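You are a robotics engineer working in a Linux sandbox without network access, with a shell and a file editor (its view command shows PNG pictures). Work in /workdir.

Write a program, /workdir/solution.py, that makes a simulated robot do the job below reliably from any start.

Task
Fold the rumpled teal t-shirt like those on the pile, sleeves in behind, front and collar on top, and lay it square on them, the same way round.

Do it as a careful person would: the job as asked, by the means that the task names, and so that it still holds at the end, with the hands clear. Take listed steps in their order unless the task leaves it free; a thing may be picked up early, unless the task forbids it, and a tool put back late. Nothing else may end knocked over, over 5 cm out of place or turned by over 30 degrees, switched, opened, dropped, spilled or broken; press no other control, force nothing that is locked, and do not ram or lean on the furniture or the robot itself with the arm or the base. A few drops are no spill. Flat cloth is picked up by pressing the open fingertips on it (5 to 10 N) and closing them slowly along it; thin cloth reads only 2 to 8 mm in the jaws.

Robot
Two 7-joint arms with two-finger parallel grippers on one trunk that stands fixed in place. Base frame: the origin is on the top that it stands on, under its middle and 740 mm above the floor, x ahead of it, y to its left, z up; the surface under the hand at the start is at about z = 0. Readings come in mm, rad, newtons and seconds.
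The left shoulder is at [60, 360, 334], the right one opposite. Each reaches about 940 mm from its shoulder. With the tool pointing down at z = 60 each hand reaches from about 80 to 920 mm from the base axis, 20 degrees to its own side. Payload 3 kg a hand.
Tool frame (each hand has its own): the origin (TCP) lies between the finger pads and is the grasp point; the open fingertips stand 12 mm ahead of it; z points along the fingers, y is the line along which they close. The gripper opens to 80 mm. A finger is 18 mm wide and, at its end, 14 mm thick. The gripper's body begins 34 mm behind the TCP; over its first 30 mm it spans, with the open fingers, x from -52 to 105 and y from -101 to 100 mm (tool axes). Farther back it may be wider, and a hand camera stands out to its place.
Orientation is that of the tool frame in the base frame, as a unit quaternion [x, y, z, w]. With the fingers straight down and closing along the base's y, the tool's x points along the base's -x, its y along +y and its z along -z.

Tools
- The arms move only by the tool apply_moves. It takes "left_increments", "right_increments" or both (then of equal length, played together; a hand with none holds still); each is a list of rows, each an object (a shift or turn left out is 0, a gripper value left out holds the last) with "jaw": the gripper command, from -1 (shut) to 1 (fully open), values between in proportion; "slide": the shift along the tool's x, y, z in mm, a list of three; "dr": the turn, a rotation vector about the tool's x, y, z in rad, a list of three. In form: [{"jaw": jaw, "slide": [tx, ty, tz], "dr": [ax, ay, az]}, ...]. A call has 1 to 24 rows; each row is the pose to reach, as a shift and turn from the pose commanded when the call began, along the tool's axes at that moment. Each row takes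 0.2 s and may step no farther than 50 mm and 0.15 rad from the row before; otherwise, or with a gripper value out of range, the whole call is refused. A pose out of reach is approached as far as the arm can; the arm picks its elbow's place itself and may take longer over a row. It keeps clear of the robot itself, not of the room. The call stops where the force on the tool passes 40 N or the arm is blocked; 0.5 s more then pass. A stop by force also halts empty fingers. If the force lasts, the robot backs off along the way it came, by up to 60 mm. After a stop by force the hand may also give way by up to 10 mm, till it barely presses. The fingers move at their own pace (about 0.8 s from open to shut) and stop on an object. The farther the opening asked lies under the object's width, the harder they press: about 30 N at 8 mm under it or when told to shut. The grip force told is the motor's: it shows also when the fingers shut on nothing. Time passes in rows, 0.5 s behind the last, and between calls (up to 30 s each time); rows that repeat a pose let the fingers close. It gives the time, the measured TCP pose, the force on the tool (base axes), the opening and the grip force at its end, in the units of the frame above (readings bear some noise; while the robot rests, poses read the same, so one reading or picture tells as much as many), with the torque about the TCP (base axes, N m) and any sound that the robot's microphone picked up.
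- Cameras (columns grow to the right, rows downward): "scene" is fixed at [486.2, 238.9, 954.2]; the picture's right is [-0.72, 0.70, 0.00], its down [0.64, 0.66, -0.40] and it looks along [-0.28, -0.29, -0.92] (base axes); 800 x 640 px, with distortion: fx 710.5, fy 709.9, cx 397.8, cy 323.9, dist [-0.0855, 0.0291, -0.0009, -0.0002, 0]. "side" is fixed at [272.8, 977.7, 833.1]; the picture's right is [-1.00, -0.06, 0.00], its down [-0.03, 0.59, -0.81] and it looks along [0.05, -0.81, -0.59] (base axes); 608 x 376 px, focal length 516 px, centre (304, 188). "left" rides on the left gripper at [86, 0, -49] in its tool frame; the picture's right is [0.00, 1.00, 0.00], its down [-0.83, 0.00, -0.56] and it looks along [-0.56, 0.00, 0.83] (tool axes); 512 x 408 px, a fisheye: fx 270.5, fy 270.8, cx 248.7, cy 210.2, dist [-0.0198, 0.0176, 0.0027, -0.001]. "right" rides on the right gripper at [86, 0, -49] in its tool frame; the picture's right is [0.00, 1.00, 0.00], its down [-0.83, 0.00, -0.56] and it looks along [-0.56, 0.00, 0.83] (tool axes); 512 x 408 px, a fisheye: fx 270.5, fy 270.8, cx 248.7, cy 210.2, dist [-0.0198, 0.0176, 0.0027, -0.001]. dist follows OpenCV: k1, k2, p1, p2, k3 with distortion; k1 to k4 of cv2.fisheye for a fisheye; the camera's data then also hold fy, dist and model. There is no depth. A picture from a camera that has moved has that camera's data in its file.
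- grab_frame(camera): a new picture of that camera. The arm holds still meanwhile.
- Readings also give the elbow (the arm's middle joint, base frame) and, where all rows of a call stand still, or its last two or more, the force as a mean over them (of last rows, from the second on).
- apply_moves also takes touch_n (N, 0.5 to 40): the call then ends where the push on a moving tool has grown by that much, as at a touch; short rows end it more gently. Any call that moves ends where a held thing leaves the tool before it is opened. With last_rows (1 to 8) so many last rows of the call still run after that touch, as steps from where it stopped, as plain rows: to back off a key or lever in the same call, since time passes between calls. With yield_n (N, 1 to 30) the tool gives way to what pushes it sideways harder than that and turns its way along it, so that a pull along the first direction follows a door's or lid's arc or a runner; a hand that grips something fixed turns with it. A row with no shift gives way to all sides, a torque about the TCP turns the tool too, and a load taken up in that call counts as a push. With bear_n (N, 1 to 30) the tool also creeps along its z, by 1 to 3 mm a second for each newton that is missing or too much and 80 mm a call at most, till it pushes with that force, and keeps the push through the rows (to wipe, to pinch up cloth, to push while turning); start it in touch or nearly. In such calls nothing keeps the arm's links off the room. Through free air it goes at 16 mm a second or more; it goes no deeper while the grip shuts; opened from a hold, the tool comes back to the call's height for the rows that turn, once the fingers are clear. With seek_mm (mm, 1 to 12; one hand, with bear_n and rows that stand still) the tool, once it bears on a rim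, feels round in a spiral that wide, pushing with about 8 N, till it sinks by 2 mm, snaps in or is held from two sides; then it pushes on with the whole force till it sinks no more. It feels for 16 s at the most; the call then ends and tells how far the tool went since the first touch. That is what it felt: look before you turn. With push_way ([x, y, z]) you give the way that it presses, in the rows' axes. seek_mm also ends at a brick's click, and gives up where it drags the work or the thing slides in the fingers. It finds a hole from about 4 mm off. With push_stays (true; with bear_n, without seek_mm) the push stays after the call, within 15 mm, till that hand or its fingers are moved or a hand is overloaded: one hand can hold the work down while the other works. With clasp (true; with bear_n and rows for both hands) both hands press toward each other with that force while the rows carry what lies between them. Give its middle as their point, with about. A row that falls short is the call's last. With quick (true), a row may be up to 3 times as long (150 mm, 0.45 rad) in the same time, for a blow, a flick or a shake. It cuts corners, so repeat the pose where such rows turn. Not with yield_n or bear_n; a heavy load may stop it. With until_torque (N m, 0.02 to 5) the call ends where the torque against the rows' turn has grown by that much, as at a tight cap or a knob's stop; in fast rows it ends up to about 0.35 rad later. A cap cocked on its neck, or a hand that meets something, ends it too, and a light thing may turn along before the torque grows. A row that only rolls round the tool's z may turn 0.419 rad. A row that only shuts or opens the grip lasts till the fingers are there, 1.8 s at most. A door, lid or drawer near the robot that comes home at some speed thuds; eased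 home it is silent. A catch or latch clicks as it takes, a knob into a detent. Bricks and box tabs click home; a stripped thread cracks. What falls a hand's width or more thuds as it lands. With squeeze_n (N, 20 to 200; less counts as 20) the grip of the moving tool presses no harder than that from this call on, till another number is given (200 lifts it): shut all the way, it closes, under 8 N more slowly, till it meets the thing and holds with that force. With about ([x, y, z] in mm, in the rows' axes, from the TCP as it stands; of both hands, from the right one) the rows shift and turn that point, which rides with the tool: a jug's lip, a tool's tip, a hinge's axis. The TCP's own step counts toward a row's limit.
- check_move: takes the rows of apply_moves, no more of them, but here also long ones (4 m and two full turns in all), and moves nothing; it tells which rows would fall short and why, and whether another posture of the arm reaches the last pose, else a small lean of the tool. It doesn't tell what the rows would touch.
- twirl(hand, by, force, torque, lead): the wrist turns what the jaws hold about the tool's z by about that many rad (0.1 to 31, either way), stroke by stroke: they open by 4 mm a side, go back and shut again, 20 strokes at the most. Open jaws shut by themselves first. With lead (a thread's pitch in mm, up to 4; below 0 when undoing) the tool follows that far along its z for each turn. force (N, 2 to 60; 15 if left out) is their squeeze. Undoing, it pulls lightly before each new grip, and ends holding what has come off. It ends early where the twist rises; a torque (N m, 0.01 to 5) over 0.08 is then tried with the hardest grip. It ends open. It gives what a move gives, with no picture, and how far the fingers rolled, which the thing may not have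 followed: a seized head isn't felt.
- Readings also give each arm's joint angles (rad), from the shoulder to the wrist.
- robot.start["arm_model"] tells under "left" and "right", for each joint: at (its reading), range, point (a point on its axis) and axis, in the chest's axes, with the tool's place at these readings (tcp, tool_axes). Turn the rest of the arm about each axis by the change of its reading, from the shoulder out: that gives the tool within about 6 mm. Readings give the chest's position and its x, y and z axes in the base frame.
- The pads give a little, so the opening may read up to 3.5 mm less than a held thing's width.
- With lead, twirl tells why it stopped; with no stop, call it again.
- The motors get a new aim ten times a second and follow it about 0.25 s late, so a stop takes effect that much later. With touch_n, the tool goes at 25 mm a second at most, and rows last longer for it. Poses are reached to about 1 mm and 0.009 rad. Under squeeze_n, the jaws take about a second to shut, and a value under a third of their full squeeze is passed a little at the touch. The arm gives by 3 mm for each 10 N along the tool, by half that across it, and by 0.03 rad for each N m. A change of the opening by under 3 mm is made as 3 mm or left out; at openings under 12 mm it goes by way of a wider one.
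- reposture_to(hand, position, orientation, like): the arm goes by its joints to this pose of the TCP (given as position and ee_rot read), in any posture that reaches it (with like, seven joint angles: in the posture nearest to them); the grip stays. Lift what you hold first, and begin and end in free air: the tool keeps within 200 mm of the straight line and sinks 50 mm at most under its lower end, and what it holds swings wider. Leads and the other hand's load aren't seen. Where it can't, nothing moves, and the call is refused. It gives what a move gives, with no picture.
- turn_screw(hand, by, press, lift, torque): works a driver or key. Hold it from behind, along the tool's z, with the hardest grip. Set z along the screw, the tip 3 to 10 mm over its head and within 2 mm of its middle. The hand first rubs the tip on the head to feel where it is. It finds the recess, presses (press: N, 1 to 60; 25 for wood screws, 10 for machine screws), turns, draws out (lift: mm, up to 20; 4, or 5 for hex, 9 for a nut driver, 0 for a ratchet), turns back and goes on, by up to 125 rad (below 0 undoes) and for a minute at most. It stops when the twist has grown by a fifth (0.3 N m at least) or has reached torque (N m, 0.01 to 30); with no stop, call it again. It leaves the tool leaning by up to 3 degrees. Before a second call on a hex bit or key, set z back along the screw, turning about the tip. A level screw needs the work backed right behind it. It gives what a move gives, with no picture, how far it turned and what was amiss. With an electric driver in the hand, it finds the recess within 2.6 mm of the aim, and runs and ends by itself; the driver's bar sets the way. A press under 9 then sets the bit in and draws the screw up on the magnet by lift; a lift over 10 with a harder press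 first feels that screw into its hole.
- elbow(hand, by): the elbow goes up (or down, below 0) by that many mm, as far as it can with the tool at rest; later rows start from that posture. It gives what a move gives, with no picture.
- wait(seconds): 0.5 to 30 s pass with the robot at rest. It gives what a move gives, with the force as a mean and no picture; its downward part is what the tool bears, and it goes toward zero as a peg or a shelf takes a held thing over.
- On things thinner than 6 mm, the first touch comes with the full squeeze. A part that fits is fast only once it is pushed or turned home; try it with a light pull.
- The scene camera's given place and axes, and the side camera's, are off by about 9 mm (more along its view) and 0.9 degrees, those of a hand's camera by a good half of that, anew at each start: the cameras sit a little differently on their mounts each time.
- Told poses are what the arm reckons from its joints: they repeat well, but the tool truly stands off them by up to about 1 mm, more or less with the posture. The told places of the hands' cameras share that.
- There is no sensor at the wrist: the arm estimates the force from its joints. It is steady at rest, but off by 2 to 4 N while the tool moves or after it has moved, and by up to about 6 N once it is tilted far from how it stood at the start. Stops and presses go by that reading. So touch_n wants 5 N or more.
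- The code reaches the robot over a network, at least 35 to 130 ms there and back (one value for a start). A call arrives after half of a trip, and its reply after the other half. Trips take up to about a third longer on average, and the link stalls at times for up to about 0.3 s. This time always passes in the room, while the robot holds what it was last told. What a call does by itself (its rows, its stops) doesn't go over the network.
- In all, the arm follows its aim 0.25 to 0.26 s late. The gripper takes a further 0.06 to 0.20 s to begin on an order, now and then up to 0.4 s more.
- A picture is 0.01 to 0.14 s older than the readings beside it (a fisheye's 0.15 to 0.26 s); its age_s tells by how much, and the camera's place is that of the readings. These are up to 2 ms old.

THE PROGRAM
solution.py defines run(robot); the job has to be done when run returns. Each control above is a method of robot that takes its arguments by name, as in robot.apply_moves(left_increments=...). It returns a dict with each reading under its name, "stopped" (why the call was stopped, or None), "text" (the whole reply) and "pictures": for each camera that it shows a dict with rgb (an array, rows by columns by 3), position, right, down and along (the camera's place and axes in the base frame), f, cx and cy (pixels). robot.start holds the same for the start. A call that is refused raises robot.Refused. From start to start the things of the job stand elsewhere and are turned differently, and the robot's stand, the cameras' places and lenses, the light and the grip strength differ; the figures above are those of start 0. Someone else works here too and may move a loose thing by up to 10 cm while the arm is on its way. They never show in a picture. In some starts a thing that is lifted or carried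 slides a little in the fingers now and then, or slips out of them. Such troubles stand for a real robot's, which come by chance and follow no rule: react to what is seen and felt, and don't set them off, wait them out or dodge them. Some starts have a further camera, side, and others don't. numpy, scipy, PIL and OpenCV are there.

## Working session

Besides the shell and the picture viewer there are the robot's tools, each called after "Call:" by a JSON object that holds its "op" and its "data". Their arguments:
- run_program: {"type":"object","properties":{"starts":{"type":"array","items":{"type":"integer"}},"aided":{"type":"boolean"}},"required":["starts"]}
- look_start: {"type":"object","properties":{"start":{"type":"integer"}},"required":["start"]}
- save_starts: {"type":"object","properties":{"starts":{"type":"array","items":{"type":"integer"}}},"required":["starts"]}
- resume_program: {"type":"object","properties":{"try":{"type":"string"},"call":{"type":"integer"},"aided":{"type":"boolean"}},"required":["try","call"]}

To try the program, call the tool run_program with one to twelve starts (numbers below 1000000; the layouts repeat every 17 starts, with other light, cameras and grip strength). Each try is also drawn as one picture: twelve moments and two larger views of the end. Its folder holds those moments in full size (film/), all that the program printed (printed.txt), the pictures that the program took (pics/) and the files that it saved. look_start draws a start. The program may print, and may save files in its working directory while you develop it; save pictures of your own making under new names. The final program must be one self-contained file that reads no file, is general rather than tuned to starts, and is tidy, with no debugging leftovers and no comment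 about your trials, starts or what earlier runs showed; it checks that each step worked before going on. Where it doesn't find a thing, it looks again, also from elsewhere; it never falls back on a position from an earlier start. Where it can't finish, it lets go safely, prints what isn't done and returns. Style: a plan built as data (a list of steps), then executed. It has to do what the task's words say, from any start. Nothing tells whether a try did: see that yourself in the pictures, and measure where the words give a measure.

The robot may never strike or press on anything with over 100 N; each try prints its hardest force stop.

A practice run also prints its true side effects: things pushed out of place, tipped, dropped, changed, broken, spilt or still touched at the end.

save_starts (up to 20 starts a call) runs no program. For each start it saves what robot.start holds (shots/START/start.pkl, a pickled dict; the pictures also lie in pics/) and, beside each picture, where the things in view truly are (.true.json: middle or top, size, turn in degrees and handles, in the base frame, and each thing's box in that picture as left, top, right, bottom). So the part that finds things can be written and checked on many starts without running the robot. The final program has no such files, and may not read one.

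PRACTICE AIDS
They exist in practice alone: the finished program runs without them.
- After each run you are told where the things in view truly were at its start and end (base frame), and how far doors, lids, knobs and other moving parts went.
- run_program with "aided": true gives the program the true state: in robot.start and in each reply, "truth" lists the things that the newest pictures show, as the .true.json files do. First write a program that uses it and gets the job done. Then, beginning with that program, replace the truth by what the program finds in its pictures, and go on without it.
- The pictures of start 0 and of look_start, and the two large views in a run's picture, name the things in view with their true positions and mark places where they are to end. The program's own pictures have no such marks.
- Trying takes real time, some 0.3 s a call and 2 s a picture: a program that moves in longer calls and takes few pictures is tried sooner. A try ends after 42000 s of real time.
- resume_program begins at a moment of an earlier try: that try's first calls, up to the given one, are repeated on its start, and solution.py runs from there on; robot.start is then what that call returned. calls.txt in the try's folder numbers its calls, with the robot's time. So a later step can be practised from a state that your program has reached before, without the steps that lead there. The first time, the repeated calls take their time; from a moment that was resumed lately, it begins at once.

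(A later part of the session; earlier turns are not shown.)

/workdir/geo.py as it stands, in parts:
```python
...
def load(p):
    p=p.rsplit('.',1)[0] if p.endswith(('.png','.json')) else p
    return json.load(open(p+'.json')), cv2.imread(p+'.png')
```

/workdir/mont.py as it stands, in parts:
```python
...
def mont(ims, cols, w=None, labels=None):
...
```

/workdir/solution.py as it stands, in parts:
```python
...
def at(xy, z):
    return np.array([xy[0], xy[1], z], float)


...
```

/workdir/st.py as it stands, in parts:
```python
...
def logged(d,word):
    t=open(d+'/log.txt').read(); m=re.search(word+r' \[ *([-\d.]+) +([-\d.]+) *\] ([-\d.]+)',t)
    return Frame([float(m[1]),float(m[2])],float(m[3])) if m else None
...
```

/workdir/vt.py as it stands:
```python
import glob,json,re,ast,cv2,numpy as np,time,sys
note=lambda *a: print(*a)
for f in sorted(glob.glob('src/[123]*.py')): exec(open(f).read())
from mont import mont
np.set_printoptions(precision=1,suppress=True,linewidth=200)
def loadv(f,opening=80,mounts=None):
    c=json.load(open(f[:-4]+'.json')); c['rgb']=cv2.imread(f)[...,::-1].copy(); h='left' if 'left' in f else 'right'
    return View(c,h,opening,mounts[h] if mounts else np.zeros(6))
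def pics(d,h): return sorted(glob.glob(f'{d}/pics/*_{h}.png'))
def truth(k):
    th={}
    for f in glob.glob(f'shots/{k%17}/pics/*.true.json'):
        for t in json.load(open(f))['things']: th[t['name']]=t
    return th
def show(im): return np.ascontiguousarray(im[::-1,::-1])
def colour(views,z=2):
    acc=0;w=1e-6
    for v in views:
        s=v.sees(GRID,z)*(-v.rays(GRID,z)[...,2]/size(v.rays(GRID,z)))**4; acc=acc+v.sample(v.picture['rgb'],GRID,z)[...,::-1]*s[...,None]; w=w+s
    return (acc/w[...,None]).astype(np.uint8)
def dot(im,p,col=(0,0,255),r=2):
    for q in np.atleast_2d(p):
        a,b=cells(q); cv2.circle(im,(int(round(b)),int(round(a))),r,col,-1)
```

View /workdir/tmp/a.png

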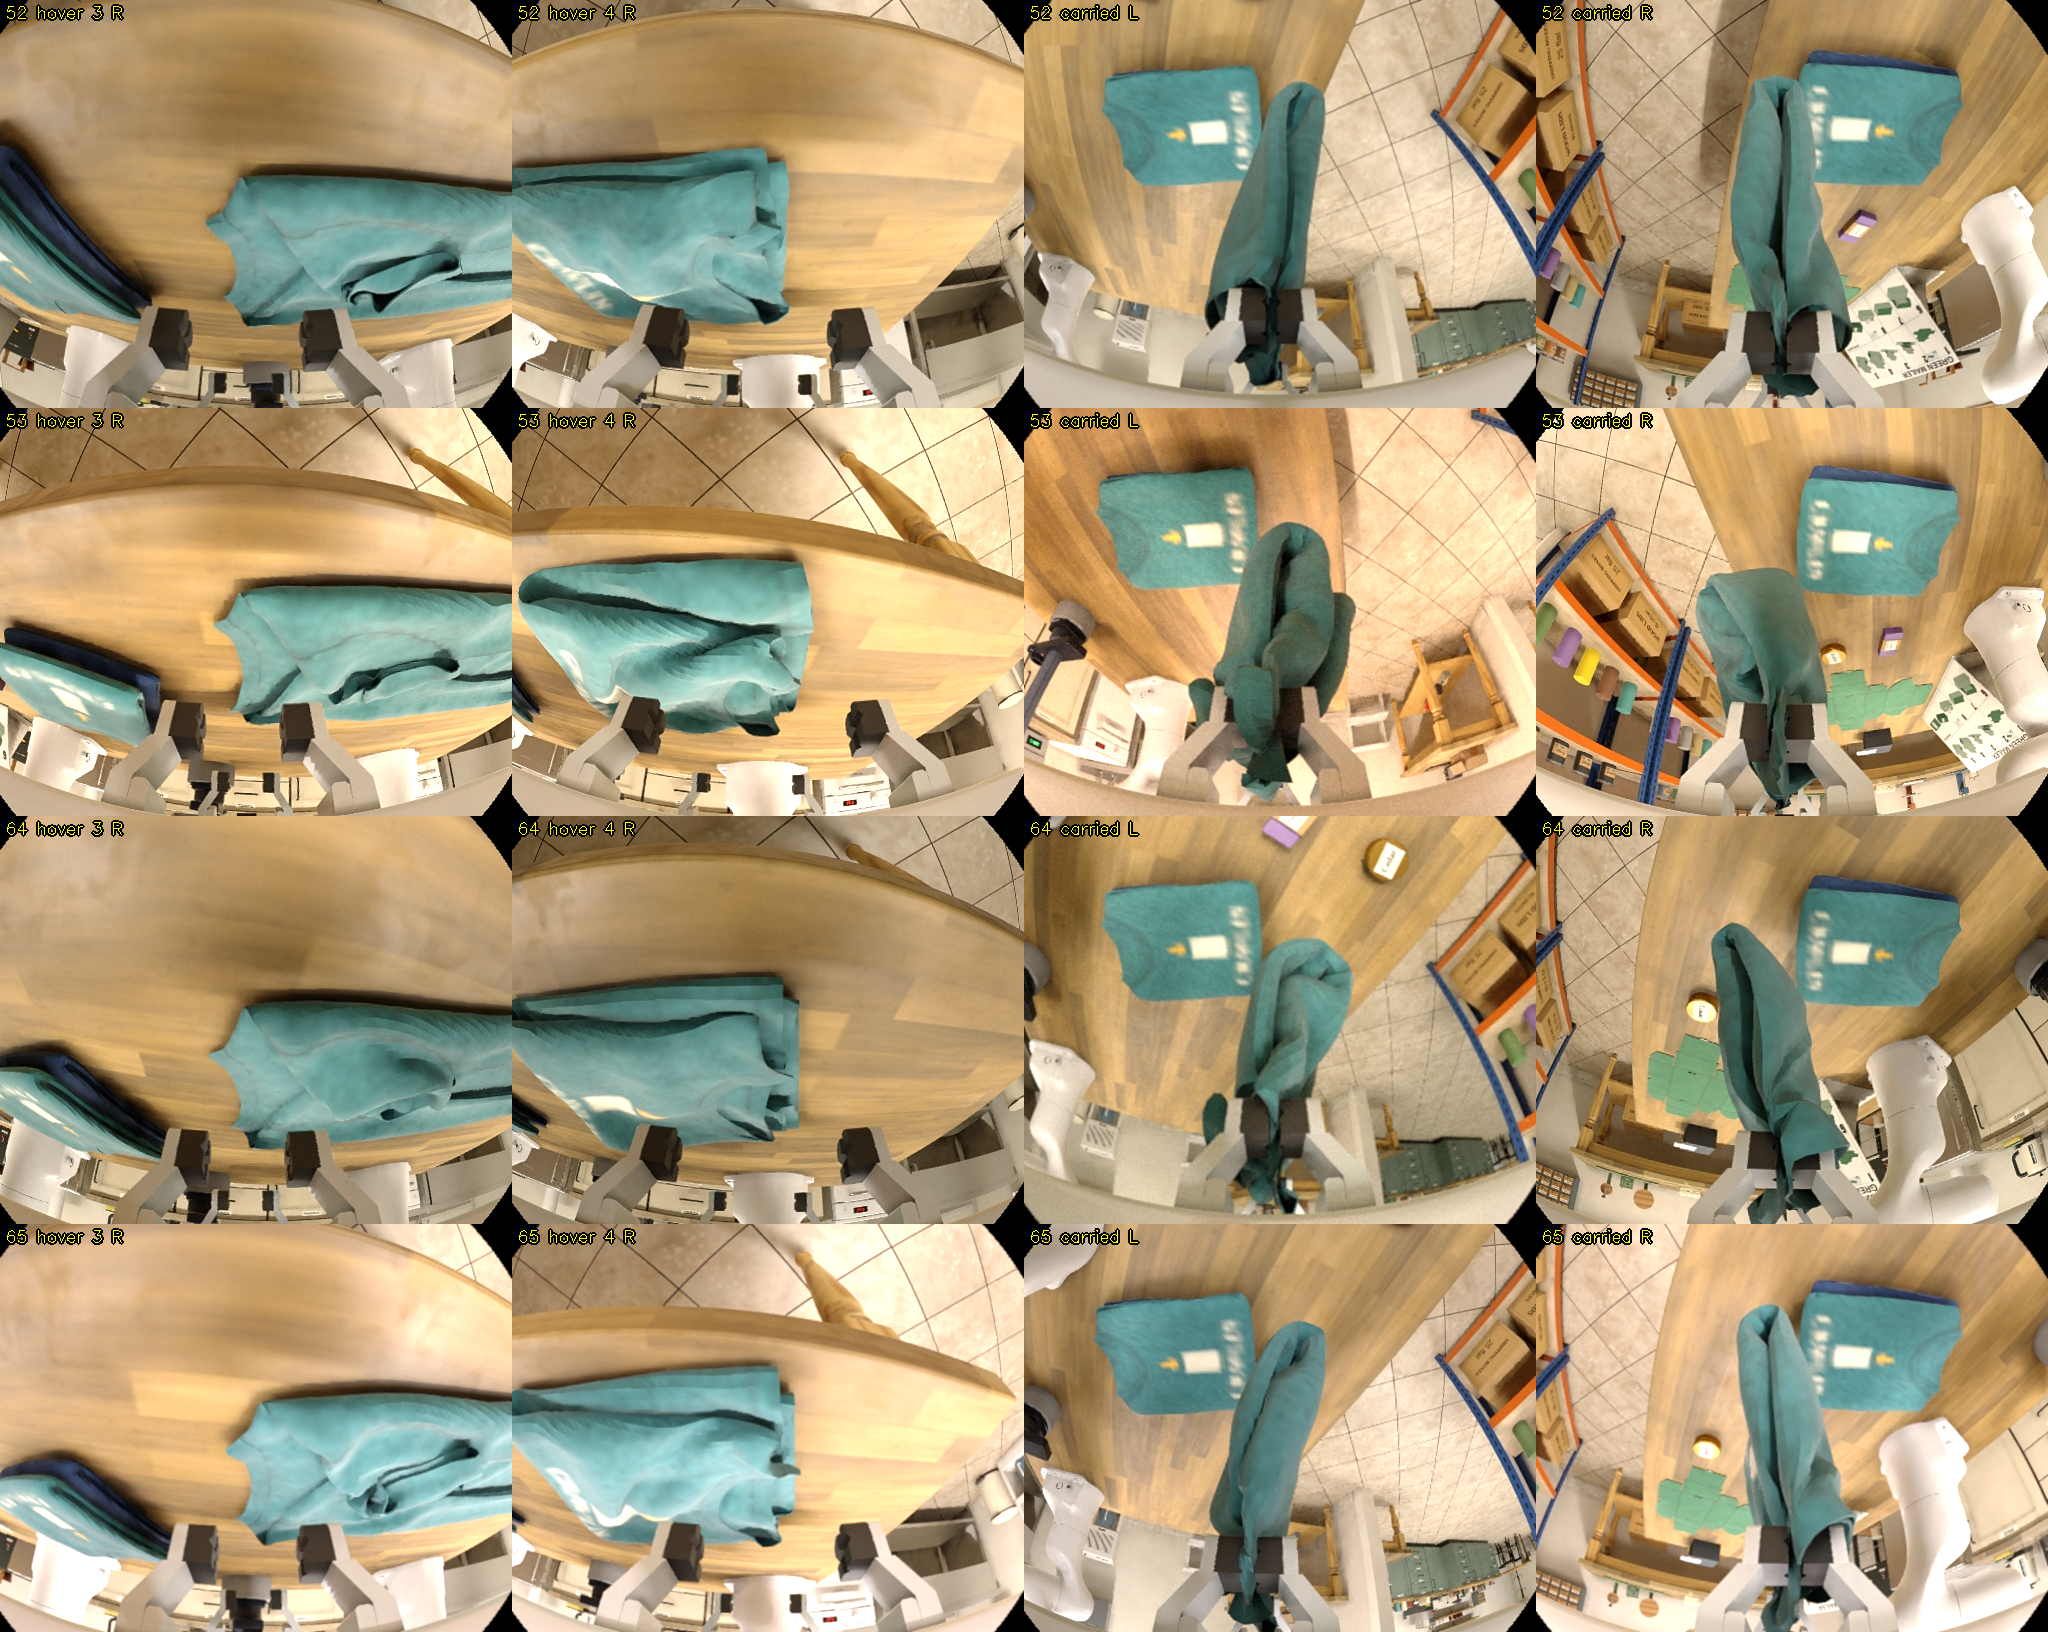

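```bash
cd /workdir && for k in 52 54 58 64 65 67; do echo "$k $(grep -A1 -E 'END (turn_over|fold_side|fold_across|stack)' runs/009_start$k/log.txt | grep -o 'top .*' | tr '\n' ' ')"; done; grep -h "moved?" runs/009_*/log.txt runs/008_*/log.txt | sort | uniq -c; sed -n '/^def fold_across/,/^def check_packet/p' runs/008_start40/solution.py | head -12; cat > tmp/h.py <<'E'
import sys; sys.path.insert(0,'.')
from st import *
ims=[];lab=[]
for k in ['52','54','58','64','65','67']:
    d='runs/009_start'+k; F=logged(d,'pile')
    fs=pics(d,'side')
    if not fs: continue
    for f in fs[-2:]:
        c=json.load(open(f[:-4]+'.json')); p=at(F.origin,55)-c['position']; x=c['cx']+c['f']*(p@c['right'])/(p@c['along']); y=c['cy']+c['f']*(p@c['down'])/(p@c['along'])
        im=cv2.getRectSubPix(cv2.imread(f),(200,150),(float(x),float(y))); ims.append(cv2.resize(np.clip(im*1.4,0,255).astype(np.uint8),None,fx=2.2,fy=2.2,interpolation=cv2.INTER_CUBIC)); lab.append(k)
cv2.imwrite('tmp/a.png',mont(ims,4,None,lab))
E
python tmp/h.py
```

```text
52 top 23.0 top 41.0 top 38.0 top 79.0 
54 top 21.0 top 28.0 top 39.0 top 83.0 
58 top 24.0 top 39.0 top 39.0 top 91.0 
64 top 25.0 top 36.0 top 45.0 top 89.0 
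65 top 32.0 top 36.0 top 41.0 top 76.0 
67 top 26.0 top 35.0 top 49.0 top 88.0 
     89 moved? 0.0
def fold_across(job):
    """Rolls the collar half over the hem half, low enough for the sleeves to stay between the two."""
    frame, shirt, arms = job.frame, job.shirt, job.arms
    span = np.clip(job.width - 28, 148, 165)
    shoulders = np.array([shirt.end(frame, 1, side * span / 2) for side in (1, -1)])
    grip = frame.moved(shoulders.mean() - 10)
    places = frame.point(shoulders - 10, np.array([span, -span]) / 2)
    job.take_hold(abreast(places, frame.degrees, TOUCH + 2, spread=14, back=2, opening=40), -frame.u, approach=30)
    slides = np.arange(0, 220, 5)
    slide = slides[np.argmax(size(frame.point(slides + 20, span / 2) - SHOULDER['left'][:2]) < 770)]
    span += 2
    note('across', span, shoulders, 'slide', slide)  #dbg
```

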